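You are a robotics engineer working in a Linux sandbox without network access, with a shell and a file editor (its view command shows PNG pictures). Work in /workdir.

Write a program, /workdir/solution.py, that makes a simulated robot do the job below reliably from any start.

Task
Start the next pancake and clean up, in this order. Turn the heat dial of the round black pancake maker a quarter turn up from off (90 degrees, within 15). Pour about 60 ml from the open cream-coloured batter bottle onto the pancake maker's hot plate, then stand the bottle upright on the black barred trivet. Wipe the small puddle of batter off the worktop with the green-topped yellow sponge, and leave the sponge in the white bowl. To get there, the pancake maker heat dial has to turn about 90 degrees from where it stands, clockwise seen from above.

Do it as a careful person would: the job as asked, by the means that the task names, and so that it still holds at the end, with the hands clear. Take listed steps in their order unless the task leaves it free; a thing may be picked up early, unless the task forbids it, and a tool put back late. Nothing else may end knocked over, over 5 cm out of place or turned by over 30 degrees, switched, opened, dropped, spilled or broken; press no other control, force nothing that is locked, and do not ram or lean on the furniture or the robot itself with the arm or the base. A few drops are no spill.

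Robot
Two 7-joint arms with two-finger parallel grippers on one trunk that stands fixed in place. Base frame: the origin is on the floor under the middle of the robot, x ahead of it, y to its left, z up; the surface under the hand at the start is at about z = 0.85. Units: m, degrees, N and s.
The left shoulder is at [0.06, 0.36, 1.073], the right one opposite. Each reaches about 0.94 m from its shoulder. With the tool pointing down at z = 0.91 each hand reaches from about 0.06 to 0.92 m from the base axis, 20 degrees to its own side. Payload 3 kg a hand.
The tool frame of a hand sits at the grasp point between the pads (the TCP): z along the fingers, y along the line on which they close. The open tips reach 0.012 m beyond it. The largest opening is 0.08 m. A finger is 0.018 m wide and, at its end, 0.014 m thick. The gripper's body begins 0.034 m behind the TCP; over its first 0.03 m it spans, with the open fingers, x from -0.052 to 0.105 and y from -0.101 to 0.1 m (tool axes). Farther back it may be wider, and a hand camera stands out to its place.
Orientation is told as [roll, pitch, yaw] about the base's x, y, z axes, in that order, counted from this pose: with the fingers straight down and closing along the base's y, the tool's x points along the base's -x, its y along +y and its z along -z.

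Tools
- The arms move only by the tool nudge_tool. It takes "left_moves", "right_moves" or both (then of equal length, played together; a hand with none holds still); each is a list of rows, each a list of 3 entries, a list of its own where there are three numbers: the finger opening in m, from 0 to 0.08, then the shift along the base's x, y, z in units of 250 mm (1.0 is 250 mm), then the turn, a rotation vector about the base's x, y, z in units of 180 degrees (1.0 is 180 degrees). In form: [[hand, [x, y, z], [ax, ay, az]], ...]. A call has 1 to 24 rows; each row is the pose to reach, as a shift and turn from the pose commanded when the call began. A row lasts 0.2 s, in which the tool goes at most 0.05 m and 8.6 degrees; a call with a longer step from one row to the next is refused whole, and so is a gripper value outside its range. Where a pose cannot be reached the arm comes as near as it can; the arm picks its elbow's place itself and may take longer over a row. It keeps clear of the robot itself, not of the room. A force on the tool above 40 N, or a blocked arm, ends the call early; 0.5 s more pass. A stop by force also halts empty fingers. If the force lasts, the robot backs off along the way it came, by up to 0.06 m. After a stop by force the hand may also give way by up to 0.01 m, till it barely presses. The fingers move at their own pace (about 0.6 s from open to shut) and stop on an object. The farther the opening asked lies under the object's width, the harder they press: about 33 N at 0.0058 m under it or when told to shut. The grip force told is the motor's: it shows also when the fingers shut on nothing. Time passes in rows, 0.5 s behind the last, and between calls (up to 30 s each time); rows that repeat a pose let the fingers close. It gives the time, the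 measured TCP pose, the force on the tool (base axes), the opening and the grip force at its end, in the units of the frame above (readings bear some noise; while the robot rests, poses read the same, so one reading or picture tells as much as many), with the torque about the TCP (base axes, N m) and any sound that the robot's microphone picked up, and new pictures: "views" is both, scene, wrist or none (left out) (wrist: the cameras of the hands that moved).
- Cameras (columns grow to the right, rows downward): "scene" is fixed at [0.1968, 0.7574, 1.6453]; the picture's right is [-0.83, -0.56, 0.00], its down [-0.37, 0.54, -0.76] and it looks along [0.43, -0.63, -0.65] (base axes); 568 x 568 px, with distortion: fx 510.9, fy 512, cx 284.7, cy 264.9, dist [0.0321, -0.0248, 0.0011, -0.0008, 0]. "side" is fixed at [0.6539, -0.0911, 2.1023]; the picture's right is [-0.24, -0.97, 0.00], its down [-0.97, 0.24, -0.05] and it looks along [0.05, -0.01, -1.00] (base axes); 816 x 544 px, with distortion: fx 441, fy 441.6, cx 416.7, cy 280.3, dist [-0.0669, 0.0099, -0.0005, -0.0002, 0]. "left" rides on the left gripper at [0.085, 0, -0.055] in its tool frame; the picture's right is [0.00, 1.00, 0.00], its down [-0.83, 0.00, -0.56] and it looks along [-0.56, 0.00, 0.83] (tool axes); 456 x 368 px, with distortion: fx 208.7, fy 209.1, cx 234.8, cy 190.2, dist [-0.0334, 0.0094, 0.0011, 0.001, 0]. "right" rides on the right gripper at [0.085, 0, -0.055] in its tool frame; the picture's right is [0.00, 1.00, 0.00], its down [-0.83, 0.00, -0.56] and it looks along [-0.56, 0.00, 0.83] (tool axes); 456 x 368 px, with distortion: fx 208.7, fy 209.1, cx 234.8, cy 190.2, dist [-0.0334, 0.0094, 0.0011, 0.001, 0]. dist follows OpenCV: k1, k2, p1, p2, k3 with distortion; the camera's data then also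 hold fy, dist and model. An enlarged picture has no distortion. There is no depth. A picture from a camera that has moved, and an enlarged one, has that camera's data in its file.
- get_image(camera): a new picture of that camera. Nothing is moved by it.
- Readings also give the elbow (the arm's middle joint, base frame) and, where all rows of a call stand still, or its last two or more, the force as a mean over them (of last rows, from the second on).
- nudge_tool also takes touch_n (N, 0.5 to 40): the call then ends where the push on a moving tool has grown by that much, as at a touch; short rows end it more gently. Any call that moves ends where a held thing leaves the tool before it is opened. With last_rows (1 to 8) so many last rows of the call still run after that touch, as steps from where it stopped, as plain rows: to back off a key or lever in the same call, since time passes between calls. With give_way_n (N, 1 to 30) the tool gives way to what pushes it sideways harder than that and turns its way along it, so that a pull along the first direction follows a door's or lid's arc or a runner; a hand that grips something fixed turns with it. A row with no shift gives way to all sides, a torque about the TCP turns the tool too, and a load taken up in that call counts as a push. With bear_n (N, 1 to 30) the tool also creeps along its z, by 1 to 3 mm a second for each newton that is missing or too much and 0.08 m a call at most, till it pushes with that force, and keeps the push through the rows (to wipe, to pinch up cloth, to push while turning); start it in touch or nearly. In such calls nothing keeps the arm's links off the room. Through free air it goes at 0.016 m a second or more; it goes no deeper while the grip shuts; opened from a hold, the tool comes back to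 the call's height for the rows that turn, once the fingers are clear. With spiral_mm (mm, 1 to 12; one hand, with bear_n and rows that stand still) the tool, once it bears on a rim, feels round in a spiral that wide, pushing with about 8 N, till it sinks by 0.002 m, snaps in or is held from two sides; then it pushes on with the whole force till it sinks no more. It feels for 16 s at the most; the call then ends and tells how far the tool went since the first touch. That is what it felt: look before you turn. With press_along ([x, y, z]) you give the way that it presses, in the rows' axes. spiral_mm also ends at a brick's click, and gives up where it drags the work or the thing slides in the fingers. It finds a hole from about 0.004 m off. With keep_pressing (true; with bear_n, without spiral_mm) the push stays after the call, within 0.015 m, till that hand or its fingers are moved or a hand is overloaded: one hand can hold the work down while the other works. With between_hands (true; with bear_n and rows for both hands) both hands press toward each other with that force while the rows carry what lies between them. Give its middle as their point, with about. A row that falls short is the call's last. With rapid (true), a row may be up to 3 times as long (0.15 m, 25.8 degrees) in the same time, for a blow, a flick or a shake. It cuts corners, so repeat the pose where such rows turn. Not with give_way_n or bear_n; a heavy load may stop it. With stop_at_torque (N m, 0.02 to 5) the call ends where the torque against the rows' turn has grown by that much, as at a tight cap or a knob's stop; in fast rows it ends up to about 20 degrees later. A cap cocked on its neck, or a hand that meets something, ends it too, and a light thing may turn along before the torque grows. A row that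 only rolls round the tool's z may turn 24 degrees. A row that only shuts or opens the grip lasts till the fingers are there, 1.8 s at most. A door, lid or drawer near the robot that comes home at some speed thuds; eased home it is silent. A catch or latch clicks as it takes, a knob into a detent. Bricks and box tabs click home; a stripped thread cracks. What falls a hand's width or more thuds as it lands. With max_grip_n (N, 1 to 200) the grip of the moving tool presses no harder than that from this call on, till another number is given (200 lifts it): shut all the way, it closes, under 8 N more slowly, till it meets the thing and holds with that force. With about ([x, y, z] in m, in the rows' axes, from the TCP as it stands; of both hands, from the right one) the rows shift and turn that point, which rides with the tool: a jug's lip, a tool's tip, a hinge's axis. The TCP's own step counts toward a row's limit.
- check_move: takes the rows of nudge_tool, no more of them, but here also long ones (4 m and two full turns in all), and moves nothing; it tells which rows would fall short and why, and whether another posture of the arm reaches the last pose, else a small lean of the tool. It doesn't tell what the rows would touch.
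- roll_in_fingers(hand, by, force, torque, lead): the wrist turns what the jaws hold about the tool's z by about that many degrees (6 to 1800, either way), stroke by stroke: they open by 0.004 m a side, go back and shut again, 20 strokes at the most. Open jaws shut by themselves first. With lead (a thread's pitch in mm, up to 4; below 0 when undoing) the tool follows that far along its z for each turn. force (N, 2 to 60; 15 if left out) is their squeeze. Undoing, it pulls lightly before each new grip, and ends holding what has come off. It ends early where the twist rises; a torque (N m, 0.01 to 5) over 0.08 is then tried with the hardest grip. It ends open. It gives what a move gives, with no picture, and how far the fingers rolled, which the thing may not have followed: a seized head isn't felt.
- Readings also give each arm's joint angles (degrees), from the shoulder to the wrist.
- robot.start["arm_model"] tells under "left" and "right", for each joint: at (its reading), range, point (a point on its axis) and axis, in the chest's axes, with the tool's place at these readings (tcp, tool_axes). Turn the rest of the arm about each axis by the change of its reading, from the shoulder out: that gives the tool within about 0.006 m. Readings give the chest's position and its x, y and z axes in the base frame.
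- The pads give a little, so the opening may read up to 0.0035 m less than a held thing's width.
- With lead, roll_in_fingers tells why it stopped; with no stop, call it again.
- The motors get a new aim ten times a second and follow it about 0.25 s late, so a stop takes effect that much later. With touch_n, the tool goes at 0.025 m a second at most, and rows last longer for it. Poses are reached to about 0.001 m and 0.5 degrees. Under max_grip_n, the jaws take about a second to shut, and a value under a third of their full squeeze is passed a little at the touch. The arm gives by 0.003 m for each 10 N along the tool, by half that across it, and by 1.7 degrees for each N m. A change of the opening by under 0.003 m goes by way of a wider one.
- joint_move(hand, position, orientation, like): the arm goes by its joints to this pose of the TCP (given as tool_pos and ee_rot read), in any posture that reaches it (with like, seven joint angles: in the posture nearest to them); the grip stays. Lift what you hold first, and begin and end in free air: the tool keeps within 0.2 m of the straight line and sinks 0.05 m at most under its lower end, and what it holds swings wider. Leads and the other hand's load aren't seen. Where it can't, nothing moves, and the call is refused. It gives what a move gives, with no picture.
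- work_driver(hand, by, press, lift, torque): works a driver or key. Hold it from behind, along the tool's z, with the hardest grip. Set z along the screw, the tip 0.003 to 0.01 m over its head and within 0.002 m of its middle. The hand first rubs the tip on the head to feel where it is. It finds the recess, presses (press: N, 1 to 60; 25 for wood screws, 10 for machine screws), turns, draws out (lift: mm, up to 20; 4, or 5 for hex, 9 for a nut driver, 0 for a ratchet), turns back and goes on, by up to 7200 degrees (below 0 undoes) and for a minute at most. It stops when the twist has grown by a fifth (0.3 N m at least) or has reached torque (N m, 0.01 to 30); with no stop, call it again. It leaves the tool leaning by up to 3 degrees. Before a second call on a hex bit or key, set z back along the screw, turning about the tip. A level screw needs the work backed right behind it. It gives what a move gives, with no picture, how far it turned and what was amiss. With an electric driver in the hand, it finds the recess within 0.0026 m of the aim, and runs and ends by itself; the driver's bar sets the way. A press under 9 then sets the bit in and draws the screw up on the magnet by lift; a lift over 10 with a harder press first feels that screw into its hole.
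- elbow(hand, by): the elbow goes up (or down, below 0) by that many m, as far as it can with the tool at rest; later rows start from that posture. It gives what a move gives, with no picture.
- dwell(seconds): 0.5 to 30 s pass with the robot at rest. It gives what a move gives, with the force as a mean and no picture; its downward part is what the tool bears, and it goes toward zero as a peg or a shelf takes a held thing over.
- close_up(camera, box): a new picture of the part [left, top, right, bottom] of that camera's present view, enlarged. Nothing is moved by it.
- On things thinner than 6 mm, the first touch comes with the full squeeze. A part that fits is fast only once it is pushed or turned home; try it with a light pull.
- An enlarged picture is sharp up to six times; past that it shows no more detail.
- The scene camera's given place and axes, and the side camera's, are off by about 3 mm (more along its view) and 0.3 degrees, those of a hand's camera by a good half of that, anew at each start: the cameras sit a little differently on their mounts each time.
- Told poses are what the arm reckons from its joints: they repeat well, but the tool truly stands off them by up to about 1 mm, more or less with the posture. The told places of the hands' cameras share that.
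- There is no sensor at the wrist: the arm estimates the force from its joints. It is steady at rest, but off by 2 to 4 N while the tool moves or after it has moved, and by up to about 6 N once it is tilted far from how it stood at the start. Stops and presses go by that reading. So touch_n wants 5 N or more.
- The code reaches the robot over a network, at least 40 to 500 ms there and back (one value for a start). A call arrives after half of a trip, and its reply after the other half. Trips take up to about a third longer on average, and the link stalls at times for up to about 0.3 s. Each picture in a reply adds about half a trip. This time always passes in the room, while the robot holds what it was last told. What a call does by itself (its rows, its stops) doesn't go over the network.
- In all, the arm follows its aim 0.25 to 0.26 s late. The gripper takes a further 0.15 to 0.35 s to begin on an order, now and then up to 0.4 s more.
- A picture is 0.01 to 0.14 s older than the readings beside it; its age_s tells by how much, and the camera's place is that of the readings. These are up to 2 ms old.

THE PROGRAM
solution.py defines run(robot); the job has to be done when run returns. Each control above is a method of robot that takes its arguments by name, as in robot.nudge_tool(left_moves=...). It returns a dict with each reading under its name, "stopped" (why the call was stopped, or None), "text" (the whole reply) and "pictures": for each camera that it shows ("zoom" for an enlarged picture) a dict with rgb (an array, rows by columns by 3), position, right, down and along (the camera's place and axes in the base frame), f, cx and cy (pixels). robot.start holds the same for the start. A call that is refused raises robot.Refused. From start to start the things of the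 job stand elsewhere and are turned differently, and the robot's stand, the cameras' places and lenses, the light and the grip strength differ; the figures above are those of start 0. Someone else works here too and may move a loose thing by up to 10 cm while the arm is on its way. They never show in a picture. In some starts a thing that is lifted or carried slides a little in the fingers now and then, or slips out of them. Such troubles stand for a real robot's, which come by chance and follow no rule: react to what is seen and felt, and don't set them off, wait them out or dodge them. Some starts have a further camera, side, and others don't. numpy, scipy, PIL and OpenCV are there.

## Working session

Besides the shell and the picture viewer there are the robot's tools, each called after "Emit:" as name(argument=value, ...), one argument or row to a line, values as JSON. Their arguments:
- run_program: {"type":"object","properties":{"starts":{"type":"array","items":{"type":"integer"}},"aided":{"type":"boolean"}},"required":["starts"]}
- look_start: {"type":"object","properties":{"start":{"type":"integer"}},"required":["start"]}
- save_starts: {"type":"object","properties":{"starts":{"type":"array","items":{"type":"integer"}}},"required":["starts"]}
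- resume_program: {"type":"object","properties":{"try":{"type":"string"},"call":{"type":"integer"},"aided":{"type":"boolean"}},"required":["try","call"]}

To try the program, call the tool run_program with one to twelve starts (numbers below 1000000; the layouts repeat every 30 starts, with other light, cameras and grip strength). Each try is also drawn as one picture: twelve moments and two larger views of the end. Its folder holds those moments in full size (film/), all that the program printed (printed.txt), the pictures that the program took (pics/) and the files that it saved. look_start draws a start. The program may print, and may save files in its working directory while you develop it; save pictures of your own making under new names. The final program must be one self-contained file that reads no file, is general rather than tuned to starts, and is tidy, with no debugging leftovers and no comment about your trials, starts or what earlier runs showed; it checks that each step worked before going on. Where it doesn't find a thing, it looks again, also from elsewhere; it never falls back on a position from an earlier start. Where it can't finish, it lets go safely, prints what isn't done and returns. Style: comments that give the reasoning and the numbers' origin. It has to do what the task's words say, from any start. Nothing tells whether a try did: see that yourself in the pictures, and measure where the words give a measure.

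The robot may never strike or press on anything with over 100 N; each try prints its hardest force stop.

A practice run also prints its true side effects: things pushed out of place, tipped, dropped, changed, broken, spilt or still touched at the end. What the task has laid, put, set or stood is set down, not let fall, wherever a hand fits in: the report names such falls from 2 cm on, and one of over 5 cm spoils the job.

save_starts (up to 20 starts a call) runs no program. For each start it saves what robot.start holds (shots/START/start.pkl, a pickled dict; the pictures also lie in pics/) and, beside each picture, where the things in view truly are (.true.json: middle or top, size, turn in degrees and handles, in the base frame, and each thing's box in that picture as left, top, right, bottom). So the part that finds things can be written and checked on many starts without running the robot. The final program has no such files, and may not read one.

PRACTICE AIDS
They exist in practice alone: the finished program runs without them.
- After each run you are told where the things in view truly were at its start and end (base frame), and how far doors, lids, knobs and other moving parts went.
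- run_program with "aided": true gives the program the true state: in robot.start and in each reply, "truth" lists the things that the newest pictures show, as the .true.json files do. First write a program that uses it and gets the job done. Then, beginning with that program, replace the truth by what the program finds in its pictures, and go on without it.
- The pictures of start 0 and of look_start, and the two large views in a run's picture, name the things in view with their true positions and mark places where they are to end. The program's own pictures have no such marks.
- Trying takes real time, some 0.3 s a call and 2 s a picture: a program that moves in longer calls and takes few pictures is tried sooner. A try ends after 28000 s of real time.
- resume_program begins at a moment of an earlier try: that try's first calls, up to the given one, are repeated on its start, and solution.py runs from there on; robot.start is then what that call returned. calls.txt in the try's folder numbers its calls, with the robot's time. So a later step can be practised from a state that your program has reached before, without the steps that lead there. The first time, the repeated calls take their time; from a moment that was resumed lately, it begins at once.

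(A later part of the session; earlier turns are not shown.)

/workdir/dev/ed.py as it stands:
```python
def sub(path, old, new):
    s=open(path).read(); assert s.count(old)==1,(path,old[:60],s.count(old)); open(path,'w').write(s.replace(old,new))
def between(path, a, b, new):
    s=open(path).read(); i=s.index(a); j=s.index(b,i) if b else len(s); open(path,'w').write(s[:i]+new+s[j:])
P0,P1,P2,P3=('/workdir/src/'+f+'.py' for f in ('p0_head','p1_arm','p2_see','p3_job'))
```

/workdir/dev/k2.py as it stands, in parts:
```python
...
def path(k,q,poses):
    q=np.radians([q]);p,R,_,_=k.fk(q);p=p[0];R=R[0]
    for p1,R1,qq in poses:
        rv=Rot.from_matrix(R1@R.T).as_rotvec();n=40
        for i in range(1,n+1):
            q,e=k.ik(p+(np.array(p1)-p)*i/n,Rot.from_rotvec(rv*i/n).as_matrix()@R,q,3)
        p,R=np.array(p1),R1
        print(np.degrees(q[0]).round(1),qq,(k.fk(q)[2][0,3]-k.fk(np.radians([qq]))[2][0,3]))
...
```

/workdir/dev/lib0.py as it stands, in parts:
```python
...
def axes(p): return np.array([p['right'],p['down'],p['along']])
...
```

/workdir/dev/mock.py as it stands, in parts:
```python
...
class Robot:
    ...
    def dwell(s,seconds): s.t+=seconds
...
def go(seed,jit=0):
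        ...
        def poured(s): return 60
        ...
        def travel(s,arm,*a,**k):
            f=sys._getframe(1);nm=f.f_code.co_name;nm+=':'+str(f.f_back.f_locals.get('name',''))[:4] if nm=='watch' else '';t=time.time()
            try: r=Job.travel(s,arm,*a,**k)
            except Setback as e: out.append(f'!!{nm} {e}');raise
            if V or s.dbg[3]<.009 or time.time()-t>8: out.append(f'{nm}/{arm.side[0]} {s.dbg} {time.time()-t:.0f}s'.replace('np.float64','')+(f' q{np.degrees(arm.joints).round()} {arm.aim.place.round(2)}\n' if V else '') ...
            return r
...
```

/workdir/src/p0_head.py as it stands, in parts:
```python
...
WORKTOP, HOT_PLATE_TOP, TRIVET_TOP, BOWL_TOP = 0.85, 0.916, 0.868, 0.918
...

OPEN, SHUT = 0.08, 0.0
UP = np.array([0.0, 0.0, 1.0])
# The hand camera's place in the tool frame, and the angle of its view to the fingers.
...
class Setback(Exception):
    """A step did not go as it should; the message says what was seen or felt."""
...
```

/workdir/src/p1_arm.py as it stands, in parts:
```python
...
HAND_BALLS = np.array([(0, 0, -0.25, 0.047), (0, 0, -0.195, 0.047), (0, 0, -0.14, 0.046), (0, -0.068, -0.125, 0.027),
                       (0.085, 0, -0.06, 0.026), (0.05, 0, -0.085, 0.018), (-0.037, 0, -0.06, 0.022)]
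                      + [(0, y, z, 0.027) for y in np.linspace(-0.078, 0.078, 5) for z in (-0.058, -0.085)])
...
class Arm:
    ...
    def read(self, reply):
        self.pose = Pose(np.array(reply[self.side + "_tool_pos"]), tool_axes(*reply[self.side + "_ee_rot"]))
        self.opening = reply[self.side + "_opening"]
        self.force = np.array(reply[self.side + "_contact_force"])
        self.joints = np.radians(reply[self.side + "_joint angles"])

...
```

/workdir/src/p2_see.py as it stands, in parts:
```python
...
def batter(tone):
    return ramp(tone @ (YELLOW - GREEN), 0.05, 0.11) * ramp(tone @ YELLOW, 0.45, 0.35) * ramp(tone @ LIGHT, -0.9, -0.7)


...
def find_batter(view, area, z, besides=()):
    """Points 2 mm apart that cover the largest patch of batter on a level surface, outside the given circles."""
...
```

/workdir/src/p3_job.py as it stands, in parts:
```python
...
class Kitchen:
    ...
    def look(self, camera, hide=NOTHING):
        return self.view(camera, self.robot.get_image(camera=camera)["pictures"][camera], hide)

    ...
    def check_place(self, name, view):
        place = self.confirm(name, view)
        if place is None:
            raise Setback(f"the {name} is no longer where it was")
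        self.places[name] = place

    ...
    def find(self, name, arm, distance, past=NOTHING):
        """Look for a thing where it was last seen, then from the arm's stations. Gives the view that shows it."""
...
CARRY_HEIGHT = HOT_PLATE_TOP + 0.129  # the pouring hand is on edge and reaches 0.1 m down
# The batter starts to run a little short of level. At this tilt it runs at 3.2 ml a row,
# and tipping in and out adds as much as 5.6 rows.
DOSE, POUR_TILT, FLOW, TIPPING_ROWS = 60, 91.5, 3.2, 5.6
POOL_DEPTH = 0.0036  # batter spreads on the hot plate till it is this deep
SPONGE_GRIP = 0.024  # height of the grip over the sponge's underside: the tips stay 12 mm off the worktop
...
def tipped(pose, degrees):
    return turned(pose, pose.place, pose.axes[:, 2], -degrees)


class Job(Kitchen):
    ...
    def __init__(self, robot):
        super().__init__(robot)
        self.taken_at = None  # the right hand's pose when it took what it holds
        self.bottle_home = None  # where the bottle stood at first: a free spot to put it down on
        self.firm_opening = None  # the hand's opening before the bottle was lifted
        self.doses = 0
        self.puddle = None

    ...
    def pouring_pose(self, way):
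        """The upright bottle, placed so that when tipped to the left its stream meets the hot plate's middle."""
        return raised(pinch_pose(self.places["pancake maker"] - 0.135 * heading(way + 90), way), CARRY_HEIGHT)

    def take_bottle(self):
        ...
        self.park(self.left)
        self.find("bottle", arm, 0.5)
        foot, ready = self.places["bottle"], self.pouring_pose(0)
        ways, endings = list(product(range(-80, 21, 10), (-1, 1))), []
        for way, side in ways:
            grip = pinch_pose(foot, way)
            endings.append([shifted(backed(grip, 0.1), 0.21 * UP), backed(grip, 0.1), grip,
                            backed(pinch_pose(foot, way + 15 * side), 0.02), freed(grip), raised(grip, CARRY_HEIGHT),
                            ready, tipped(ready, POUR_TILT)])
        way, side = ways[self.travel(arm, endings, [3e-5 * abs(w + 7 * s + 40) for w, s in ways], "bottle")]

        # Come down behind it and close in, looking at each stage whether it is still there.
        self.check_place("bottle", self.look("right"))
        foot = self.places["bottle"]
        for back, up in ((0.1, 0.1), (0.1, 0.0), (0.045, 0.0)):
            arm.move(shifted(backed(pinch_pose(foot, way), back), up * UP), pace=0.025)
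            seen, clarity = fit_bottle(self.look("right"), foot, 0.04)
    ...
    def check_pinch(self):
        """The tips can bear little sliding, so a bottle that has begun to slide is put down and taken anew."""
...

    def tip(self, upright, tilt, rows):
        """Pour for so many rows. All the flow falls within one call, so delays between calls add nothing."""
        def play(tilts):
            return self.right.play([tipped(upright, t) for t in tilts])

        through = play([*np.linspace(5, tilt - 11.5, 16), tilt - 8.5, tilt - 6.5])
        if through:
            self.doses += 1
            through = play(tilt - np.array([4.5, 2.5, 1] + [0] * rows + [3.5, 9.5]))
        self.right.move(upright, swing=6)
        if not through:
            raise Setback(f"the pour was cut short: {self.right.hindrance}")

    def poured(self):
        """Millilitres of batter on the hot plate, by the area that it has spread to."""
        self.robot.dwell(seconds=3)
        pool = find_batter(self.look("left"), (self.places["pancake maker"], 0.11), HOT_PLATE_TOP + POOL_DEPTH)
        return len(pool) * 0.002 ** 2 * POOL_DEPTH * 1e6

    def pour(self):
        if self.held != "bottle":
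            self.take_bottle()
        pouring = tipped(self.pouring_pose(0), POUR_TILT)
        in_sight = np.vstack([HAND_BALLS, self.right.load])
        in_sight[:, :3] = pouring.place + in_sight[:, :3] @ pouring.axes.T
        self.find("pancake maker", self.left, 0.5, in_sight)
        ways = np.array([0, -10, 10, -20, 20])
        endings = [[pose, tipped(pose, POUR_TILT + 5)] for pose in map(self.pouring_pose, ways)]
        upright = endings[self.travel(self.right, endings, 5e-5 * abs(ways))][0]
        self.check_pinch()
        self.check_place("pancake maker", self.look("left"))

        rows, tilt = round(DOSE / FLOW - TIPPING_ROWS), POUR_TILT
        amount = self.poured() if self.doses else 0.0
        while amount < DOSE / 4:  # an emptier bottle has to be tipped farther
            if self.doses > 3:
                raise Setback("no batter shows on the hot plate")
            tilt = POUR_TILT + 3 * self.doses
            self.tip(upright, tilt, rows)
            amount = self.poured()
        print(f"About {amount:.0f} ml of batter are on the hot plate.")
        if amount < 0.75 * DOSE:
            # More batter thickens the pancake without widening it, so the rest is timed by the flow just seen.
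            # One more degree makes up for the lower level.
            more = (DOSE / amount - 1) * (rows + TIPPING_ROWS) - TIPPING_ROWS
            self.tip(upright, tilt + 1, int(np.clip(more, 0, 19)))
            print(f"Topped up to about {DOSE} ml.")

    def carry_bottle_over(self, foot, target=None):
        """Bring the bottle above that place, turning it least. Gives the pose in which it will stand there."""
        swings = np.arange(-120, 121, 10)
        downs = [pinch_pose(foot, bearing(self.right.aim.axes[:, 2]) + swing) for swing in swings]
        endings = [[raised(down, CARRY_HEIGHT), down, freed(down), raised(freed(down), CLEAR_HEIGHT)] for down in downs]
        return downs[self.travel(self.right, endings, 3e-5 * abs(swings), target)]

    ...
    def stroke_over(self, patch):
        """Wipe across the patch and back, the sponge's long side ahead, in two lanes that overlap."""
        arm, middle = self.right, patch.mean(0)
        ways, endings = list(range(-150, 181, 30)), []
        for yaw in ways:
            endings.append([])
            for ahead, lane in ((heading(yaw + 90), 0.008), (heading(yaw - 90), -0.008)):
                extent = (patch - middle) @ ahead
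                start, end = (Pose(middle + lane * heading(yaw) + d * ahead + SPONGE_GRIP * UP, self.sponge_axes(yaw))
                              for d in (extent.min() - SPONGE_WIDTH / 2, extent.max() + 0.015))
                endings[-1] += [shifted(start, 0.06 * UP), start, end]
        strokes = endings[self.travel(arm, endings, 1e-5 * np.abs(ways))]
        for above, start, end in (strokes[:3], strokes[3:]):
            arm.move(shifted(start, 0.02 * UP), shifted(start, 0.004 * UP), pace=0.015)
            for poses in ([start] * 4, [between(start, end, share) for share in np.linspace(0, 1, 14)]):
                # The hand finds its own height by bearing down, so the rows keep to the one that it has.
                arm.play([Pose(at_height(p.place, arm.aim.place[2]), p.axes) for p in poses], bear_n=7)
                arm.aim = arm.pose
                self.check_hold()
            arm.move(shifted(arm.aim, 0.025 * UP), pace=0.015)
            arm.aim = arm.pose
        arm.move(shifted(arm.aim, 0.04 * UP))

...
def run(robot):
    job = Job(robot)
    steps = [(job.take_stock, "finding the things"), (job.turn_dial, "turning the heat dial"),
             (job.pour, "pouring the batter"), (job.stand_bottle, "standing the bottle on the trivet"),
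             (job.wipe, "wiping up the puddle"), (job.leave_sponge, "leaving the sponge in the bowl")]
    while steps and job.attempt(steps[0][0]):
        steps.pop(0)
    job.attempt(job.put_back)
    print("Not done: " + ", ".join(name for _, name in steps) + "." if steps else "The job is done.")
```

```bash
cd /workdir && cat src/p2_see.py; echo ------; cat dev/x1.py; echo ------; cat dev/trace.py; echo -----; cat dev/lev.py; echo ----; cat dev/ed.py
```

```text
# ---------------------------------------------------------------- seeing

# A tone is the logarithm of red, green and blue over the worktop's, which cancels exposure and colour cast.
# These weights turn a tone into how much lighter, yellower or greener than the worktop it is.
LIGHT, YELLOW, GREEN = np.array([1, 1, 1]) / 3, np.array([0.5, 0.5, -1]), np.array([-1, 1, 0])
# Middle and half sides of the part of the worktop that the arms can reach.
WORK_AREA = (np.array([0.67, -0.03]), np.array([0.42, 0.7]))
NEARBY = 0.03  # two sightings of a thing that has not been moved agree within this


class View:
    """A picture, less what the given balls hide, that tells the tone at points of the room."""

    def __init__(self, picture, balls, cast=None):
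        self.eye = np.array(picture["position"])
        self.axes = np.array([picture["right"], picture["down"], picture["along"]])
        self.focal = np.array([picture["f"], picture.get("fy", picture["f"])])
        self.middle, self.lens = np.array([picture["cx"], picture["cy"]]), np.array(picture.get("dist", np.zeros(5)))
        colours = np.log(cv2.GaussianBlur(picture["rgb"].astype(np.float32), (0, 0), 0.7) + 5)

        flat = (np.dstack(np.indices(colours.shape[:2])[::-1]) - self.middle) / self.focal
        flat = cv2.undistortPoints(flat.reshape(-1, 1, 2), np.eye(3), self.lens).reshape(flat.shape)
        self.field = np.max(np.sum(flat ** 2, -1))
        rays = unit(flat @ self.axes[:2] + self.axes[2])
        for offset, radius in zip(balls[:, :3] - self.eye, balls[:, 3] + 0.004):  # 4 mm for the camera's error
            if offset @ offset > max(radius, 0.05) ** 2:  # nearer balls are the camera's own housing
                colours[rays @ offset > np.sqrt(offset @ offset - radius ** 2)] = np.nan

        # The worktop is the commonest bright colour. A close view may show little of it, so its cast can be given.
        self.tones = colours
        seen = self.tone(grid(WORK_AREA, 0.01, WORKTOP))
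        seen = seen[np.isfinite(seen[..., 0])]
        worktop = np.median(seen[seen[:, 1] > np.percentile(seen[:, 1], 90) - 0.3], 0) if len(seen) else np.zeros(3)
        self.cast = worktop - worktop.mean() if cast is None else cast
        self.tones -= worktop.mean() + self.cast

    def pixels(self, points):
        local = (points - self.eye) @ self.axes.T
        x, y = np.moveaxis(local[..., :2] / np.maximum(local[..., 2:], 1e-3), -1, 0)
        k1, k2, p1, p2, k3 = self.lens
        r2 = x * x + y * y
        radial = 1 + r2 * (k1 + r2 * (k2 + r2 * k3)) + 2 * (p1 * y + p2 * x)
        pixels = np.stack([x * radial + p2 * r2, y * radial + p1 * r2], -1) * self.focal + self.middle
        return np.where((r2 <= self.field)[..., None], pixels, -9).astype(np.float32)

    def tone(self, points):
        """Tones for a table of points; not a number where a point is hidden or outside the picture."""
        return cv2.remap(self.tones, self.pixels(points), None, cv2.INTER_LINEAR, borderValue=[np.nan] * 3)


def grid(area, step, z):
    """A level table of points over an area, which is given by its middle and half sides."""
    middle, half = area[0], np.round(np.broadcast_to(area[1], 2) / step)
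    x, y = np.mgrid[-half[0]:half[0] + 1, -half[1]:half[1] + 1] * step
    return np.dstack([x + middle[0], y + middle[1], np.full_like(x, z)])


def peak(points, scores):
    """The middle of the best-scoring patch, and its score."""
    patches, _ = ndimage.label(scores >= scores.max() - 0.02)
    return points[patches == patches.flat[scores.argmax()]].mean(0), scores.max()


def largest_patch(mask):
    patches, count = ndimage.label(mask)
    return patches == 1 + np.argmax(np.bincount(patches.ravel())[1:]) if count else mask


def ramp(value, none, full):
    return np.clip((value - none) / (full - none), 0, 1)


# Each colour's limits lie between the thing's own tone and that of the worktop, shaded or not.
def black(tone):
    return ramp(tone @ LIGHT, -0.35, -0.65) * ramp(tone @ GREEN, 0.2, 0.1)


def white(tone):
    shade = np.maximum(-tone @ LIGHT, 0)  # shade yellows both china and worktop
    return ramp(tone @ YELLOW - 0.08 * shade, -0.018, -0.045) * ramp(shade, 0.9, 0.7)


def cream(tone):
    return ramp(tone @ (YELLOW - GREEN), 0.02, 0.05) * ramp(tone @ LIGHT, -0.9, -0.7)


def dim_cream(tone):
    return ramp(tone @ LIGHT, -0.35, -0.55) * ramp(tone @ YELLOW, 0.03, 0.07) * ramp(tone @ GREEN, 0.05, 0.0)


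def batter(tone):
    return ramp(tone @ (YELLOW - GREEN), 0.05, 0.11) * ramp(tone @ YELLOW, 0.45, 0.35) * ramp(tone @ LIGHT, -0.9, -0.7)


def sponge_green(tone):
    return (tone @ GREEN > 0.2) & (tone @ YELLOW > -0.15)


def sponge_green_or_yellow(tone):
    return sponge_green(tone) | (tone @ YELLOW > 0.4) & (tone @ GREEN > -0.25)


# Round things are known by their colour in a band within the rim, and by its lack in a band without.
Disc = namedtuple("Disc", "radius height band colour")
DISCS = {"pancake maker": Disc(0.158, 0.912, 0.03, black), "trivet": Disc(0.09, TRIVET_TOP, 0.01, black),
         "bowl": Disc(0.075, BOWL_TOP, 0.012, white), "dinner plate": Disc(0.128, 0.872, 0.02, white)}


def find_disc(view, area, disc, share):
    """The likeliest middle of a round thing within the area, and its score. That share of its rim should show."""
    step = 0.002
    n = int((disc.radius + disc.band) / step)
    points = grid((area[0], area[1] + n * step), step, disc.height)
    colour = disc.colour(view.tone(points))
    from_rim = step * np.hypot(*np.mgrid[-n:n + 1, -n:n + 1]) - disc.radius
    score, trust = 0, 1
    for side in (-1, 1):
        band = np.abs(side * from_rim - disc.band / 2) < disc.band / 2
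        total, seen = (cv2.filter2D(a, -1, band / band.sum()) for a in (np.nan_to_num(colour), 1.0 * (colour >= 0)))
        score = score - side * total / np.maximum(seen, 0.01)
        trust = np.minimum(trust, ramp(seen, share / 3, share))
    return peak(points[n:-n, n:-n], (score * trust)[n:-n, n:-n])


def outline_clarity(view, feet, width):
    """How clear an edge runs along both sides of an upright bottle, for each place of its foot."""
    radius, height, slope = np.tile(BOTTLE_PROFILE, (2, 1)).T
    to_eye = view.eye - feet.reshape(-1, 1, 3)
    # The outline is where the line of sight grazes the wall.
    cosine = (radius + slope * (to_eye[..., 2] - height)) / np.hypot(to_eye[..., 0], to_eye[..., 1] + 1e-9)
    aside = np.arccos(np.clip(cosine, -1, 1)) * np.repeat([1, -1], len(BOTTLE_PROFILE))
    outward = heading(np.degrees(np.arctan2(to_eye[..., 1], to_eye[..., 0]) + aside))
    wall = view.eye - to_eye + radius[:, None] * outward + height[:, None] * UP
    across = unit(outward - slope[:, None] * UP) * width
    deep, inner, outer = (view.tone(wall + k * across) for k in (-2, -1, 1))
    # An edge stands out from the shading within, and above its label the bottle is cream.
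    edge = np.linalg.norm(outer - inner, axis=-1) - np.linalg.norm(inner - deep, axis=-1)
    clarity = np.tanh(np.maximum(edge, 0) / 0.15) * np.where(height > LABEL_TOP, cream(deep), 1)
    clarity = np.where(np.abs(cosine) < 1, clarity, np.nan).reshape(*feet.shape[:-1], 2, -1)
    sides = np.nansum(clarity, -1) / np.maximum(np.isfinite(clarity).sum(-1), 0.6 * len(BOTTLE_PROFILE))
    return np.sqrt(sides.prod(-1))


def fit_bottle(view, foot, reach):
    """The likeliest foot of the upright bottle within reach of the given place, and how clearly it shows."""
    pixel = np.linalg.norm(view.eye - foot - BOTTLE_HEIGHT / 2 * UP) / view.focal[0]
    feet = grid((foot, reach), 0.001, foot[2])
    return peak(feet, outline_clarity(view, feet, max(0.0015, 2 * pixel)))


def find_bottle(view, area, floor):
    """The foot of the upright bottle, found by the dim inside of its mouth and proved by its outline; or None."""
    mouth, score = find_disc(view, area, Disc(0.018, floor + BOTTLE_HEIGHT, 0.016, dim_cream), 0.6)
    foot = at_height(mouth, floor)
    return foot if (score + fit_bottle(view, foot, 0.006)[1]) / 2 > 0.62 else None


def bottle_sag(view, foot):
    """How far the bottle in the hand hangs below the place where its foot should be."""
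    sags = np.arange(-0.01, 0.08, 0.002)
    feet = grid((foot, 0.008), 0.002, foot[2]).reshape(-1, 3) - sags[:, None, None] * UP
    return sags[outline_clarity(view, feet, 0.0015).max(1).argmax()]


def find_sponge(view, area):
    """The sponge as (x, y, bearing of its length), or None. It may lie on any of its long faces."""
    points = grid((area[0], area[1] + SPONGE_LENGTH), 0.0015, WORKTOP + SPONGE_THICKNESS)
    tone = view.tone(points)
    for mask in (sponge_green(tone), ndimage.binary_closing(sponge_green_or_yellow(tone), iterations=3)):
        face = points[largest_patch(mask)][:, :2]
        if len(face) > 500:
            # The sides of a rectangle are the square root of 12 times its points' spread.
            spread, directions = np.linalg.eigh(np.cov(face.T))
            width, length = np.sqrt(12 * spread)
            LOG.append((width, length))
            if abs(length - SPONGE_LENGTH) < 0.013 and SPONGE_THICKNESS - 0.005 < width < SPONGE_WIDTH + 0.013:
                return np.array([*face.mean(0), bearing(directions[:, 1])])
    return None


def find_batter(view, area, z, besides=()):
    """Points 2 mm apart that cover the largest patch of batter on a level surface, outside the given circles."""
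    points = grid(area, 0.002, z)
    mask = batter(view.tone(points)) > 0.5
    for middle, radius in besides:
        mask &= np.linalg.norm(points[..., :2] - middle[:2], axis=-1) > radius
    return points[ndimage.binary_fill_holes(largest_patch(ndimage.binary_opening(mask, iterations=2)))]


def find_panel(view, maker):
    """Bearing of the control panel, which stands out of the pancake maker's round outline, or None."""
    bearings = np.arange(360.0)
    ring = at_height(maker, DIAL_HEIGHT) + np.linspace(0.188, 0.198, 5)[:, None, None] * heading(bearings)
    dark = black(view.tone(ring)).mean(0)
    inside, around = (ndimage.uniform_filter1d(np.nan_to_num(dark, nan=0.5), width, mode="wrap") for width in (27, 55))
    score = 2 * (inside - around)
    LOG.append(score.max())
    return bearing(heading(bearings[score > score.max() - 0.05]).sum(0)) if score.max() > 0.4 else None


def panel_axes(facing):
    """Toward the dial's off mark, up the panel and into it, for a panel that faces that way."""
    into = -np.sin(np.radians(DIAL_LEAN)) * heading(facing) - np.cos(np.radians(DIAL_LEAN)) * UP
    return pointing(into, heading(facing - 90)).T


def read_dial(view, pivot, facing):
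    """The dial's middle, found by the four white figures round it, and its turn from off; or None."""
    axes = panel_axes(facing)
    points = pivot + grid(((0, 0), 0.04), 0.0005, 0) @ axes
    light = np.nan_to_num(view.tone(points) @ LIGHT)
    paint = ndimage.gaussian_filter(ramp(ndimage.white_tophat(light, 7), 0.2, 0.6), 4)
    figures = np.round(0.021 * heading(np.arange(0.0, 181.0, 60.0))[:, :2] / 0.0005)
    marks = np.prod([ndimage.shift(paint, -offset, order=0) for offset in figures], 0) ** 0.25
    pivot, score = peak(points, marks)
    # The pointer is a white line on the outer part of the knob's bar.
    turns = np.arange(-90.0, 270.0)
    pointer = pivot + (np.linspace(0.007, 0.014, 8)[:, None, None] * heading(turns) - [0, 0, KNOB_HEIGHT]) @ axes
    shine = np.nan_to_num(view.tone(pointer) @ LIGHT).mean(0)
    shine -= np.median(shine)
    LOG.append((score, shine.max()))
    return (pivot, turns[shine > 0.7 * shine.max()].mean()) if score > 0.08 and shine.max() > 0.3 else None
LOG=[]
------


def _tip(self, upright, tilt, rows):
    import time
    arm = self.right; out = open('flow.txt', 'w')
    def meas(tag):
        r = self.robot.get_image(camera='left'); c = time.process_time(); p = r['pictures']['left']
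        a = len(find_batter(self.view('left', p), (self.places["pancake maker"], 0.11), HOT_PLATE_TOP + POOL_DEPTH)) * .04
        out.write(f"{tag:.1f} {np.degrees(np.arccos(tool_axes(*r['right_ee_rot'])[2, 0])) if 'right_ee_rot' in r else np.degrees(np.arccos(arm.pose.axes[2, 0])):.2f} {T[0]:.2f} {r.get('t', 0):.2f} {p.get('age_s', 0):.2f} {a:.1f} {arm.opening:.4f} {time.process_time() - c:.2f}\n"); out.flush()
        return a, r.get('t', 0)
    T = [0]; rd = arm.read
    def read(r): rd(r); T[0] = r['t']
    arm.read = read
    arm.play([tipped(upright, t) for t in [*np.linspace(5, 80, 16), 83, 85.5, 87.5, 88.5, 89]])
    self.doses += 1
    for t in np.arange(89, 96, .4):
        if t > 89: arm.play([tipped(upright, t)])
        a, t0 = meas(t)
        if a > 8: break
    for n in range(10):
        a, t1 = meas(t)
        if t1 > t0 + 5: break
        time.sleep(.15)
    arm.move(upright, swing=6)
    meas(0)
Job.tip = _tip
------


import sys as _sys, pickle as _pickle, builtins as _b
np.set_printoptions(precision=4, suppress=True, linewidth=200)
def _wrap():
    st = {'f': None, 'n': 0}
    def log(*a):
        if st['f'] is None: st['f'] = open('trace.txt', 'w')
        _b.print(*a, file=st['f'], flush=True)
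    class Quit(Exception): pass
    def pr(*a):
        _b.print(*a); log('>>', *a)
        if a[0].startswith('Setback') and 'slid' not in a[0] and 'slipped' not in a[0]:
            st[a[0]] = st.get(a[0], 0) + 1
            if st[a[0]] > 1: raise Quit
    def run_(robot, _r=run):
        try: _r(robot)
        except Quit: pass
    globals()['run'] = run_
    globals()['print'] = pr
    tr, lo, vw, re_ = Kitchen.travel, Kitchen.locate, Kitchen.view, Arm.reaches
    def travel(s, arm, *a, **k):
        nm = _sys._getframe(1).f_code.co_name
        try: r = tr(s, arm, *a, **k)
        except Setback as e:
            log(f"  travel {nm}/{arm.side[0]} FAILED {e} q{np.degrees(arm.joints).round()}"); raise
        log(f"  travel {nm}/{arm.side[0]} {[float(x) if x is not None else x for x in getattr(s, 'dbg', ())]} q{np.degrees(arm.joints).round()} {arm.pose.place}")
        return r
    def reaches(s, route):
        r = re_(s, route)
        if not r: log("  NOT REACHED", s.side, s.robot.check_move(**s.rows(s.steps(route, 0.16, 29)[:24]))["text"][:400].replace('\n', ' '))
        return r
    def locate(s, name, view, area, proof):
        del LOG[:]
        r = lo(s, name, view, area, proof)
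        if r is not None or proof < .5: log(f"    locate {name} {proof} {r} {np.round(np.hstack(LOG),3) if LOG else ''}")
        return r
    def view(s, camera, picture, hide=NOTHING):
        st['n'] += 1
        _pickle.dump(dict(p={k: v for k, v in picture.items() if k != 'rgb'}, png=cv2.imencode('.png', picture['rgb'])[1], balls=np.vstack([s.left.body(), s.right.body(), hide]), cast=s.casts.get(camera), places=dict(s.places), pose=tuple(s.right.pose), opening=s.right.opening, held=s.held), open(f"v{st['n']:03d}.pkl", 'wb'))
        f = _sys._getframe(2); log(f"   view {st['n']} {camera} {f.f_code.co_name} {f.f_back.f_code.co_name}")
        return vw(s, camera, picture, hide)
    def read(s, reply, _r=Arm.read):
        _r(s, reply)
        if 'pictures' in reply and reply.get('t', 0) > 0:
            extra = [l for l in reply['text'].splitlines() if any(w in l for w in ('heard', 'leant', 'reach', 'left the'))]
            log(f"      t{reply['t']:.1f} {s.side[0]} {s.pose.place} F{s.force.round(1)} o{s.opening:.4f} {reply['stopped'] or ''} {extra or ''}")
    Kitchen.travel, Kitchen.locate, Kitchen.view, Arm.read, Arm.reaches = travel, locate, view, read, reaches
    pk = peak
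    def peak_(*a):
        r = pk(*a); LOG.append(r[1]); return r
    globals()['peak'] = peak_
    for nm in ('read_dial', 'find_panel', 'fit_bottle', 'bottle_sag'):
        def mk(f, nm):
            def g(*a):
                n = len(LOG); r = f(*a)
                if nm != 'fit_bottle' or a[2] > 0.01: log(f"    {nm} {r} {np.round(np.hstack(LOG[n:] + [[]]),3)}")
                return r
            return g
        globals()[nm] = mk(globals()[nm], nm)
    fb = find_batter
    def g(*a):
        r = fb(*a); log(f"    batter {len(r)*0.04:.1f} cm2 {r.mean(0) if len(r) else ''}"); return r
    globals()['find_batter'] = g
LOG = []
_wrap()
-----
import numpy as np, cv2
from scipy import ndimage as ndi
from scipy.optimize import least_squares
SPOKES=np.c_[np.cos(np.radians(np.arange(0,360,2))),np.sin(np.radians(np.arange(0,360,2)))]
def polar(image,centre,radii):
    uv=(np.asarray(centre)+radii[:,None,None]*SPOKES).astype(np.float32)
    return cv2.remap(image,uv,None,cv2.INTER_LINEAR,borderMode=cv2.BORDER_REPLICATE)
def fit_circle(pts,guess,scale):
    f=least_squares(lambda c:np.linalg.norm(pts-c[:2],axis=1)-c[2],guess,loss='cauchy',f_scale=scale)
    return f.x,np.abs(f.fun)<2*scale
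def best_circle(image,centre,span,step,radii,cap):
    best=(-9,)
    for du in np.arange(-span,span+.01,step):
        for dv in np.arange(-span,span+.01,step):
            c=centre+[du,dv];P=polar(image,c,radii)
            s=np.clip(np.nan_to_num(P[4:]-P[:-4]),-cap/4,cap).mean(1);i=s.argmax()
            if s[i]>best[0]: best=(s[i],c[0],c[1],radii[i+2])
    return np.array(best[1:]),best[0]
def level(p,dbg=None):
    g=np.log(cv2.GaussianBlur(p['rgb'][...,1:].mean(2).astype(np.float32),(0,0),0.8)+10)
    f=p['f'];h,w=g.shape
    neck,s0=best_circle(g,np.array([w/2,h/2]),42,3,np.arange(f*.019/.10,f*.019/.068),0.25)
    for k in range(2):
        rr=neck[2]+np.arange(-5,5.01,.25);P=ndi.uniform_filter1d(polar(g,neck[:2],rr),3,axis=1,mode='wrap');D=P[8:]-P[:-8]
        ok=(P[-1]-P[0]>0.1)&(D.max(0)>0.05)
        neck,inl=fit_circle(neck[:2]+(rr[4:-4][D.argmax(0)][:,None]*SPOKES)[ok],neck,0.5)
    dn=f*.019/neck[2]
    A=np.array([p['right'],p['down'],p['along']]);v=A@[0,0,-1.];nadir=np.array([p['cx'],p['cy']])+f*v[:2]/v[2]
    mid=nadir+(neck[:2]-nadir)*dn/(dn+.125)
    V,U=np.indices(g.shape);gm=np.where(np.hypot(U-neck[0],V-neck[1])<neck[2]-4,g,np.nan).astype(np.float32)
    ring,s1=best_circle(gm,mid,14,2,np.arange(f*.041/(dn+.17),f*.041/(dn+.10)),0.15)
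    for k in range(3):
        px=ring[2]/41
        rr=ring[2]+px*np.arange(-3,3.01,.05);P=ndi.uniform_filter1d(polar(g,ring[:2],rr),3,axis=1,mode='wrap')
        seen=np.isfinite(polar(gm,ring[:2],rr[[90]])[0])
        out=np.isfinite(polar(gm,ring[:2],rr[[110]])[0])
        inner=P[10:25].mean(0);outer=P[90:110].min(0)
        film=out&(outer-inner>0.22)
        # film edge: outermost half-way crossing
        low=P[35:90].min(0);below=P[35:90]<(np.log((np.exp(low)+np.exp(outer))/2))
        edge=rr[89-below[::-1].argmax(0)]
        top=P[35:85].max(0);glint=seen&~film&(top-np.maximum(inner,P[85:92].mean(0))>0.15)
        # a glint's inner flank is 0.9 mm inside the wall, that of a thin film at the wall
        peak=rr[35+P[35:85].argmax(0)]
        C=polar(p['rgb'].astype(np.float32),ring[:2],rr);blue=np.log(C[...,2]+5)-np.log(C[...,0]+5);blue=ndi.uniform_filter(blue,(9,5),mode='wrap')
        white=blue[35+P[35:85].argmax(0),np.arange(len(SPOKES))]-blue[10:25].mean(0)
        if film.sum()>20: glint&=ndi.minimum_filter1d(top,5,mode='wrap')>np.median(outer[film])+0.05
        r=np.where(film,edge,peak+0.55*px);ok=film|glint
        ring,inl=fit_circle(ring[:2]+(r[:,None]*SPOKES)[ok],ring,0.6)
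    if dbg is not None:
        im=cv2.resize(polar(p['rgb'],ring[:2],rr),None,fx=8,fy=.5,interpolation=cv2.INTER_LINEAR)
        for j in np.where(ok)[0]: im[int(np.clip((r[j]-rr[0])/px*10,0,59)),j*8+3:j*8+5]=(255,0,0) if film[j] else (0,0,255)
        im[0]=0,255,0;dbg.append(im)
    return f*.041/ring[2]-dn,dn,film.sum(),glint.sum(),inl.sum(),s0,s1,ring[:2]-mid
----
def sub(path, old, new):
    s=open(path).read(); assert s.count(old)==1,(path,old[:60],s.count(old)); open(path,'w').write(s.replace(old,new))
def between(path, a, b, new):
    s=open(path).read(); i=s.index(a); j=s.index(b,i) if b else len(s); open(path,'w').write(s[:i]+new+s[j:])
P0,P1,P2,P3=('/workdir/src/'+f+'.py' for f in ('p0_head','p1_arm','p2_see','p3_job'))
```

```bash
cd /workdir && cat > /tmp/e.py <<'EOF'
import sys; sys.path.insert(0,'dev')
from ed import *
sub(P1,'''        self.opening = reply[self.side + "_opening"]
''','''        self.time, self.opening = reply["t"], reply[self.side + "_opening"]
''')
between(P3,'# The batter starts to run a little short','POOL_DEPTH = ','''DOSE, FLOW = 60, 7.0  # a flow, per second, that is twice that at which the stream breaks off
# The batter runs from about level on. Each further degree adds to the flow, and each millilitre poured takes from it.
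FIRST_TILT, LAST_TILT, FLOW_PER_DEGREE, FLOW_PER_ML = 90.5, 96.0, 4.5, 0.16
''')
between(P3,'    def tip(self, upright, tilt, rows):','    def carry_bottle_over','''    def poured(self):
        """Millilitres of batter on the hot plate, by the area that it has spread to."""
        pool = find_batter(self.look("left"), (self.places["pancake maker"], 0.11), HOT_PLATE_TOP + POOL_DEPTH)
        return len(pool) * 0.002 ** 2 * POOL_DEPTH * 1e6

    def tip(self, upright):
        """Pour the dose in one go, as the pancake soon sets and then no longer widens with more batter."""
        arm, tilt = self.right, FIRST_TILT

        def play(tilts):
            if not arm.play([tipped(upright, t) for t in tilts]):
                raise Setback(f"the pour was cut short: {arm.hindrance}")

        try:
            play([*np.linspace(5, tilt - 10.5, 16), *(tilt - np.array([7.5, 5, 3, 1.5, 0.5, 0]))])
            amount, seconds_left, cycle = self.poured(), np.inf, 0
            while seconds_left > cycle and tilt < LAST_TILT - 1:
                began, before = arm.time, amount
                play([tilt])
                cycle, amount = arm.time - began, self.poured()
                flow = (amount - before) / cycle - FLOW_PER_ML * (DOSE - amount) / 2  # its mean from here on
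                more = np.clip((FLOW - flow) / FLOW_PER_DEGREE, 0, 1)
                tilt, flow = tilt + more, max(flow + FLOW_PER_DEGREE * more, 1)
                # It runs on while the picture comes, the order goes and the arm catches up.
                seconds_left = (DOSE - amount) / flow - (0.6 * cycle + 0.4)
            play([tilt] * round(np.clip(seconds_left, 0, 2) / ROW_TIME) + [tilt - 3.5, tilt - 9.5])
        finally:
            arm.go(upright, swing=6)

    def pour(self):
        if self.held != "bottle":
            self.take_bottle()
        pouring = tipped(self.pouring_pose(0), FIRST_TILT)
        in_sight = np.vstack([HAND_BALLS, self.right.load])
        in_sight[:, :3] = pouring.place + in_sight[:, :3] @ pouring.axes.T
        self.find("pancake maker", self.left, 0.5, in_sight)
        ways = np.array([0, -10, 10, -20, 20])
        endings = [[pose, tipped(pose, LAST_TILT)] for pose in map(self.pouring_pose, ways)]
        upright = endings[self.travel(self.right, endings, 5e-5 * abs(ways))][0]
        self.check_pinch()
        self.check_place("pancake maker", self.look("left"))
        if self.poured() < DOSE / 4:
            self.tip(upright)
        self.robot.dwell(seconds=2)  # the pool finishes spreading
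        self.amount = self.poured()
        if self.amount < DOSE / 4:
            raise Setback("no batter shows on the hot plate")
        print(f"About {self.amount:.0f} ml of batter are on the hot plate.")

''')
sub(P3,'ready, tipped(ready, POUR_TILT)])','ready, tipped(ready, FIRST_TILT)])')
sub(P3,'''        self.doses = 0
''','''        self.amount = None  # of batter on the hot plate
''')
sub(P0,'OPEN, SHUT = 0.08, 0.0\n','OPEN, SHUT, ROW_TIME = 0.08, 0.0, 0.2\n')
sub(P3,'''    print("Not done: " + ", ".join(name for _, name in steps) + "." if steps else "The job is done.")''',
'''    undone = [name for _, name in steps]
    if job.amount and abs(job.amount - DOSE) > DOSE / 4:
        undone.append("pouring the right amount")
    print("Not done: " + ", ".join(undone) + "." if undone else "The job is done.")''')
sub(P3,'for above, start, end in (strokes[:3], strokes[3:]):','for start, end in (strokes[1:3], strokes[4:6]):')
EOF
python3 /tmp/e.py && cat dev/mock.py && cat dev/f1.py && grep -rn "level(" dev/*.py | head; ls dev
```

```text
"""Routes only: the job on a stand-in robot with true places."""
import sys,time,types
sys.path.insert(0,'/workdir/dev')
from common import load
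for f in ('p0_head','p1_arm','p2_see','p3_job'): exec(open(f'/workdir/src/{f}.py').read())
class Robot:
    class Refused(Exception): pass
    def __init__(s,d):
        s.start=d;s.t=0;s.a={k:Arm(s,k) for k in('left','right')};s.r=dict(d)
    def dwell(s,seconds): s.t+=seconds
    def joint_move(s,hand,position,orientation,like):
        a=s.a[hand];q=np.radians(like)[None]
        for _ in range(6): q,e=a.follow(q,Pose(a.aim.place[None],a.aim.axes[None]))
        a.joints=q[0];s.r[hand+'_joint angles']=np.degrees(a.joints);return s.r
    def check_move(s,**k): return {'text':''}
    def nudge_tool(s,**k):
        sd='left' if 'left_moves' in k else 'right';a=s.a[sd];base=a.aim;short=False
        for g,sh,rv in k[sd+'_moves']:
            p=Pose(base.place+.25*np.array(sh),Rotation.from_rotvec(np.pi*np.array(rv)).as_matrix()@base.axes)
            assert steps_needed(a.aim,p,.05,8.6)==1
            a.aim=p;q,e=a.follow(a.joints[None],Pose(p.place[None],p.axes[None]));a.joints=q[0];short|=e[0]>.004;s.t+=.2
        s.t+=.8
        o={0.064:.0795,0:.008 if sd=='left' else .035}.get(g,g)
        s.r.update({sd+'_tool_pos':p.place,sd+'_ee_rot':Rotation.from_matrix(p.axes@np.diag([-1.,1,-1])).as_euler('xyz',degrees=True),sd+'_opening':o,sd+'_joint angles':np.degrees(a.joints),'stopped':'touch' if k.get('touch_n')==7 and g==.064 and p.place[2]<.958 else None,'text':'out of reach' if short else ''})
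        return s.r
def go(seed,jit=0):
    d,T=load(seed%30);c=lambda n:np.array(T[n]['centre']);rng=np.random.default_rng(seed)
    sc=np.array(T['sponge']['corners']);mk=at_height(c('pancake maker')+.023*heading(-17),.912)
    P={'pancake maker':mk,'trivet':at_height(c('trivet'),.868),'bowl':at_height(c('cereal bowl'),.918),'dinner plate':c('pancake maker')+[.096,-.395,0],'bottle':at_height(c('batter bottle'),.85),'sponge':at_height(c('sponge'),bearing(sc[1]-sc[0]))}
    pud=c('pancake maker')+[-.14,-.405,0];out=[]
    RR={'pancake maker':.17,'trivet':.09,'bowl':.075,'dinner plate':.128,'bottle':.042,'sponge':.054}
    while jit:
        n=['bottle','trivet','bowl','sponge'][rng.integers(4)];dl=rng.uniform(.06,.1)*heading(rng.uniform(0,360));q=P[n]+dl
        if all(apart(q,P[m])>RR[n]+RR[m]+.01 for m in P if m!=n) and q[0]-RR[n]*.7>c('pancake maker')[0]-.30: P[n]=q;out.append(f'moved {n} {dl[:2].round(2)} to {q[:2].round(2)}');break
    R=Robot(d)
    class J(Job):
        n=0
        def view(s,*a): return types.SimpleNamespace(eye=np.zeros(3))
        look=look_closely=view
        def locate(s,name,*a): return s.places.get(name,P[name])
        def poured(s): return 60
        def sponge_in_bowl(s): s.find('bowl',s.right,.4);return True
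        def batter_on_worktop(s,t,dist,area):
            s.watch(s.right,at_height(t,.85),dist);s.n+=1
            return at_height(pud,.85)+.038*heading(np.arange(0,360,2.)) if s.n<3 else []
        def travel(s,arm,*a,**k):
            f=sys._getframe(1);nm=f.f_code.co_name;nm+=':'+str(f.f_back.f_locals.get('name',''))[:4] if nm=='watch' else '';t=time.time()
            try: r=Job.travel(s,arm,*a,**k)
            except Setback as e: out.append(f'!!{nm} {e}');raise
            if V or s.dbg[3]<.009 or time.time()-t>8: out.append(f'{nm}/{arm.side[0]} {s.dbg} {time.time()-t:.0f}s'.replace('np.float64','')+(f' q{np.degrees(arm.joints).round()} {arm.aim.place.round(2)}\n' if V else ''))
            return r
    g=globals();ang=iter([0,0,90]+[90]*9)
    g['find_panel']=lambda *a:163.;g['fit_bottle']=lambda v,f,*a:(f,1);sg=iter(([0,.03,0,0,.03] if SLIDE else [])+[0]*99);g['bottle_sag']=lambda *a:next(sg);g['read_dial']=lambda v,p,f:(p,next(ang));g['print']=lambda x:out.append(x) if x.startswith(('Set','Not')) and 'slid down' not in x else None
    t=time.time();job=J(R)
    for st in (job.take_stock,job.turn_dial,job.pour,job.stand_bottle,job.wipe,job.leave_sponge):
        if not job.attempt(st): out.append(f'FAIL {st.__name__}');break
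    return f'{seed} sim {R.t:.0f}s cpu {time.time()-t:.0f}s '+' | '.join(out)
if __name__=='__main__':
    import warnings;warnings.simplefilter('ignore')
    V=int(sys.argv[2]);SLIDE=int(sys.argv[4]);TRIES=3;from multiprocessing import Pool
    with Pool(2) as p:
        for r in p.starmap(go,[(s,int(sys.argv[3])) for s in eval(sys.argv[1])],1): sys.stdout.write(r+'\n')
import numpy as np
def sim(rng,T0,G,K,a,b,slow=None):
    trip=rng.uniform(.04,.5) if slow is None else slow
    tp=lambda:trip*(1+rng.exponential(.2))+(rng.uniform(0,.3) if rng.random()<.1 else 0)
    err=rng.normal(0,.4);S=dict(t=0,V=0,H=[0]*30,th=T0,on=True)
    def run(dt):
        for _ in range(int(round(dt/.02))):
            R=29+27*(S['th']+err-89)-S['V']
            if R<=0: S['on']=False
            if R>45: S['on']=True
            S['V']+=.02*(3.5+.14*R+.0005*R*R)*S['on'];S['t']+=.02;S['H'].append(S['V'])
    def pic():
        run(tp());v=S['H'][-1-int(rng.uniform(.25,.38)/.02)]*(1+rng.normal(0,.008));run(tp()+.15);return v
    tilt=T0;run(.8);then=S['t'];am=pic()
    while True:
        run(tp()/2+.35);S['th']=tilt+rng.normal(0,.12);run(.35);cyc=S['t']-then;then=S['t']
        new=pic();flow=max((new-am)/cyc,.1);am=new
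        left=(60-am)/flow-(a+b*cyc)
        if left<cyc or am>56 or tilt>95: break
        tilt+=np.clip((G-flow)*K,0,1)
    run(tp()/2+.4+.2*max(0,round(left/.2)));return S['V'],S['t']
rng=np.random.default_rng(0)
for T0 in (89.5,90,90.5):
  for G,K in ((8,.2),(10,.2),(12,.2)):
    for a,b in ((.4,.6),(.2,.5)):
        r=np.array([sim(rng,T0,G,K,a,b) for _ in range(500)]);print(T0,G,K,a,b,'V',np.percentile(r[:,0],[1,10,50,90,99]).round(),'t',np.percentile(r[:,1],[50,99]).round(1))
dev/a5.py:10:        o=level(p,dbg);out.append(o[0]);print(s,n,[np.round(x,4).tolist() for x in o],round(p['position'][2]-o[1],4),round(time.time()-t,2))
dev/a6.py:10:        o=level(p,dbg);out.append(o[0]);print(s,n,[np.round(x,4).tolist() for x in o],round(p['position'][2]-o[1],4),round(time.time()-t,2))
dev/e7.py:15:    def level(n):
dev/e7.py:20:    level('l0')
dev/e7.py:32:        level(n)
dev/e8.py:34:    def level(n):
dev/e8.py:38:    level('l0');L.cam_to(watch,RL)
dev/e8.py:46:    level('l1');L.cam_to(watch,RL)
dev/e8.py:52:    level('l2')
dev/e9.py:24:    def level(n):
a1.py
a2.py
a3.py
a4.py
a5.py
a6.py
a7.py
common.py
e1.py
e10.py
e11.py
e12.py
e13.py
e2.py
e3.py
e4.py
e5.py
e6.py
e7.py
e8.py
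e9.py
ed.py
f1.py
g1.py
g2.py
h.py
k1.py
k2.py
k3.py
k4.py
k5.py
k6.py
kin.py
lev.py
lib0.py
list.py
m1.py
mock.py
s1.py
trace.py
v.py
x1.py
```

```bash
cd /workdir && cat dev/e9.py dev/a6.py; grep -n "def cam_to" -A8 dev/lib0.py; cat dev/v.py
```

```text
def run(robot):
    rng=np.random.default_rng(int(robot.start['left_tool_pos'][0]*1e4))
    NH=int(rng.integers(6,20))
    L=Arm(robot,'left');A=Arm(robot,'right')
    RL=rpy(0,34,70)
    pc=np.array([0.5,0.03,0.85]);watch=pc+[0,0.2,0.36]
    L.cam_to(watch+[0,0.2,0],RL,g=0.08)
    c=np.array([0.541,0.017,0.945])
    z=azv(-25);R=frame(z,UP)
    A.go([0.5,-0.15,1.2],rpy(0,0,110))
    A.go(c-z*0.08+UP*0.2,R,0.08)
    r=A.go(c-z*0.08,views='wrist');keep(r,'pre');bt(r)
    c[:2]=truth(r)['batter bottle']['centre'][:2]
    A.go(c-z*0.07)
    r=A.go(c-z*0.022,step=0.01)
    r=A.go(g=0,hold=2)
    r=A.go(A.p+UP*0.06,step=0.015,views='wrist');keep(r,'held');bt(r)
    az=0;z=azv(az);R=frame(z,UP);dd=azv(az+90)
    def pose(th):
        p=pc-dd*0.135-z*0.03;p[2]=0.98
        return p,rot(z,-th)@R
    r=A.go(*pose(0),step=0.025,views='wrist');bt(r)
    m=np.array(truth(r)['batter bottle']['centre'])+UP*0.106
    def level(n):
        L.cam_to(m+UP*0.11,RL)
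        r=L.cam_to(m+UP*0.056,RL,views='wrist')
        r=zoom_at(robot,'left',r['pictures']['left'],m,60);keep(r,n)
    level('l0');L.cam_to(watch,RL)
    A.play([(*pose(a),0) for a in np.r_[5:81:5,83,85]])
    print('# hold rows',NH)
    A.play([(*pose(a),0) for a in np.r_[87,89,90.5,[91.5]*NH,88,82]])
    A.play([(*pose(a),0) for a in np.r_[76:0:-6,0]])
    r=robot.get_image(camera='left');keep(r,'l1e')
    level('l1')
    robot.dwell(seconds=10)
    level('l2')
    print('\n'*2500)
from common import *
from lev import *
import time
S=[30,60,90]
dbg=[]
for s in S:
    out=[]
    for n in ['l0','l1','l2']:
        p=Q(12,s,n+'_zoom');t=time.time()
        o=level(p,dbg);out.append(o[0]);print(s,n,[np.round(x,4).tolist() for x in o],round(p['position'][2]-o[1],4),round(time.time()-t,2))
    print(s,'dV',np.round((np.array(out[1:])-out[0])*5281,1))
cv2.imwrite('/workdir/view/a.png',gam(np.vstack(dbg),0.7)[...,::-1])
sheet([gam(Q(12,s,n)['rgb'],0.7) for s in S for n in ['l0_zoom','l1_zoom','l2_zoom','l1e_left']],4,(456,373),'/workdir/view/b.png')
42:    def cam_to(s,c,R,**kw): return s.go(np.array(c)-R@CAM,R,**kw)
43-def truth(r): 
44-    t=r['truth']
45-    if isinstance(t,dict): t=t.get('things',t)
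46-    return {x['name']:x for x in t}
47-
48-def frame(z,x):
49-    z=unit(z);x=unit(np.array(x)-z*np.dot(x,z));return np.c_[x,np.cross(z,x),z]
50-def azv(a): return np.array([np.cos(np.radians(a)),np.sin(np.radians(a)),0])
"""Views pickled by trace.py."""
import sys,glob,pickle,re,warnings;warnings.simplefilter('ignore')
sys.path.insert(0,'/workdir/dev')
from common import sheet
LOG=[]
for f in ('p0_head','p1_arm','p2_see','p3_job'): exec(open(f'/workdir/src/{f}.py').read())
def VV(run,s,n):
    d=pickle.load(open(f'/workdir/runs/{run:03d}_start{s}/v{n:03d}.pkl','rb'));p=dict(d['p'],rgb=cv2.imdecode(d['png'],1))
    v=View(p,d['balls'],d['cast']);v.d=d;v.rgb=p['rgb'];return v
def views(run,s,pat):
    return [int(m[1]) for l in open(f'/workdir/runs/{run:03d}_start{s}/trace.txt') if (m:=re.match(r' +view (\d+) (.*)',l)) and re.search(pat,m[2])]
def starts(run): return sorted(int(d.split('start')[1]) for d in glob.glob(f'/workdir/runs/{run:03d}_start*'))
def show(v): return np.where(np.isnan(v.tones),(v.rgb*[1,.6,.6]),v.rgb).astype(np.uint8)
```

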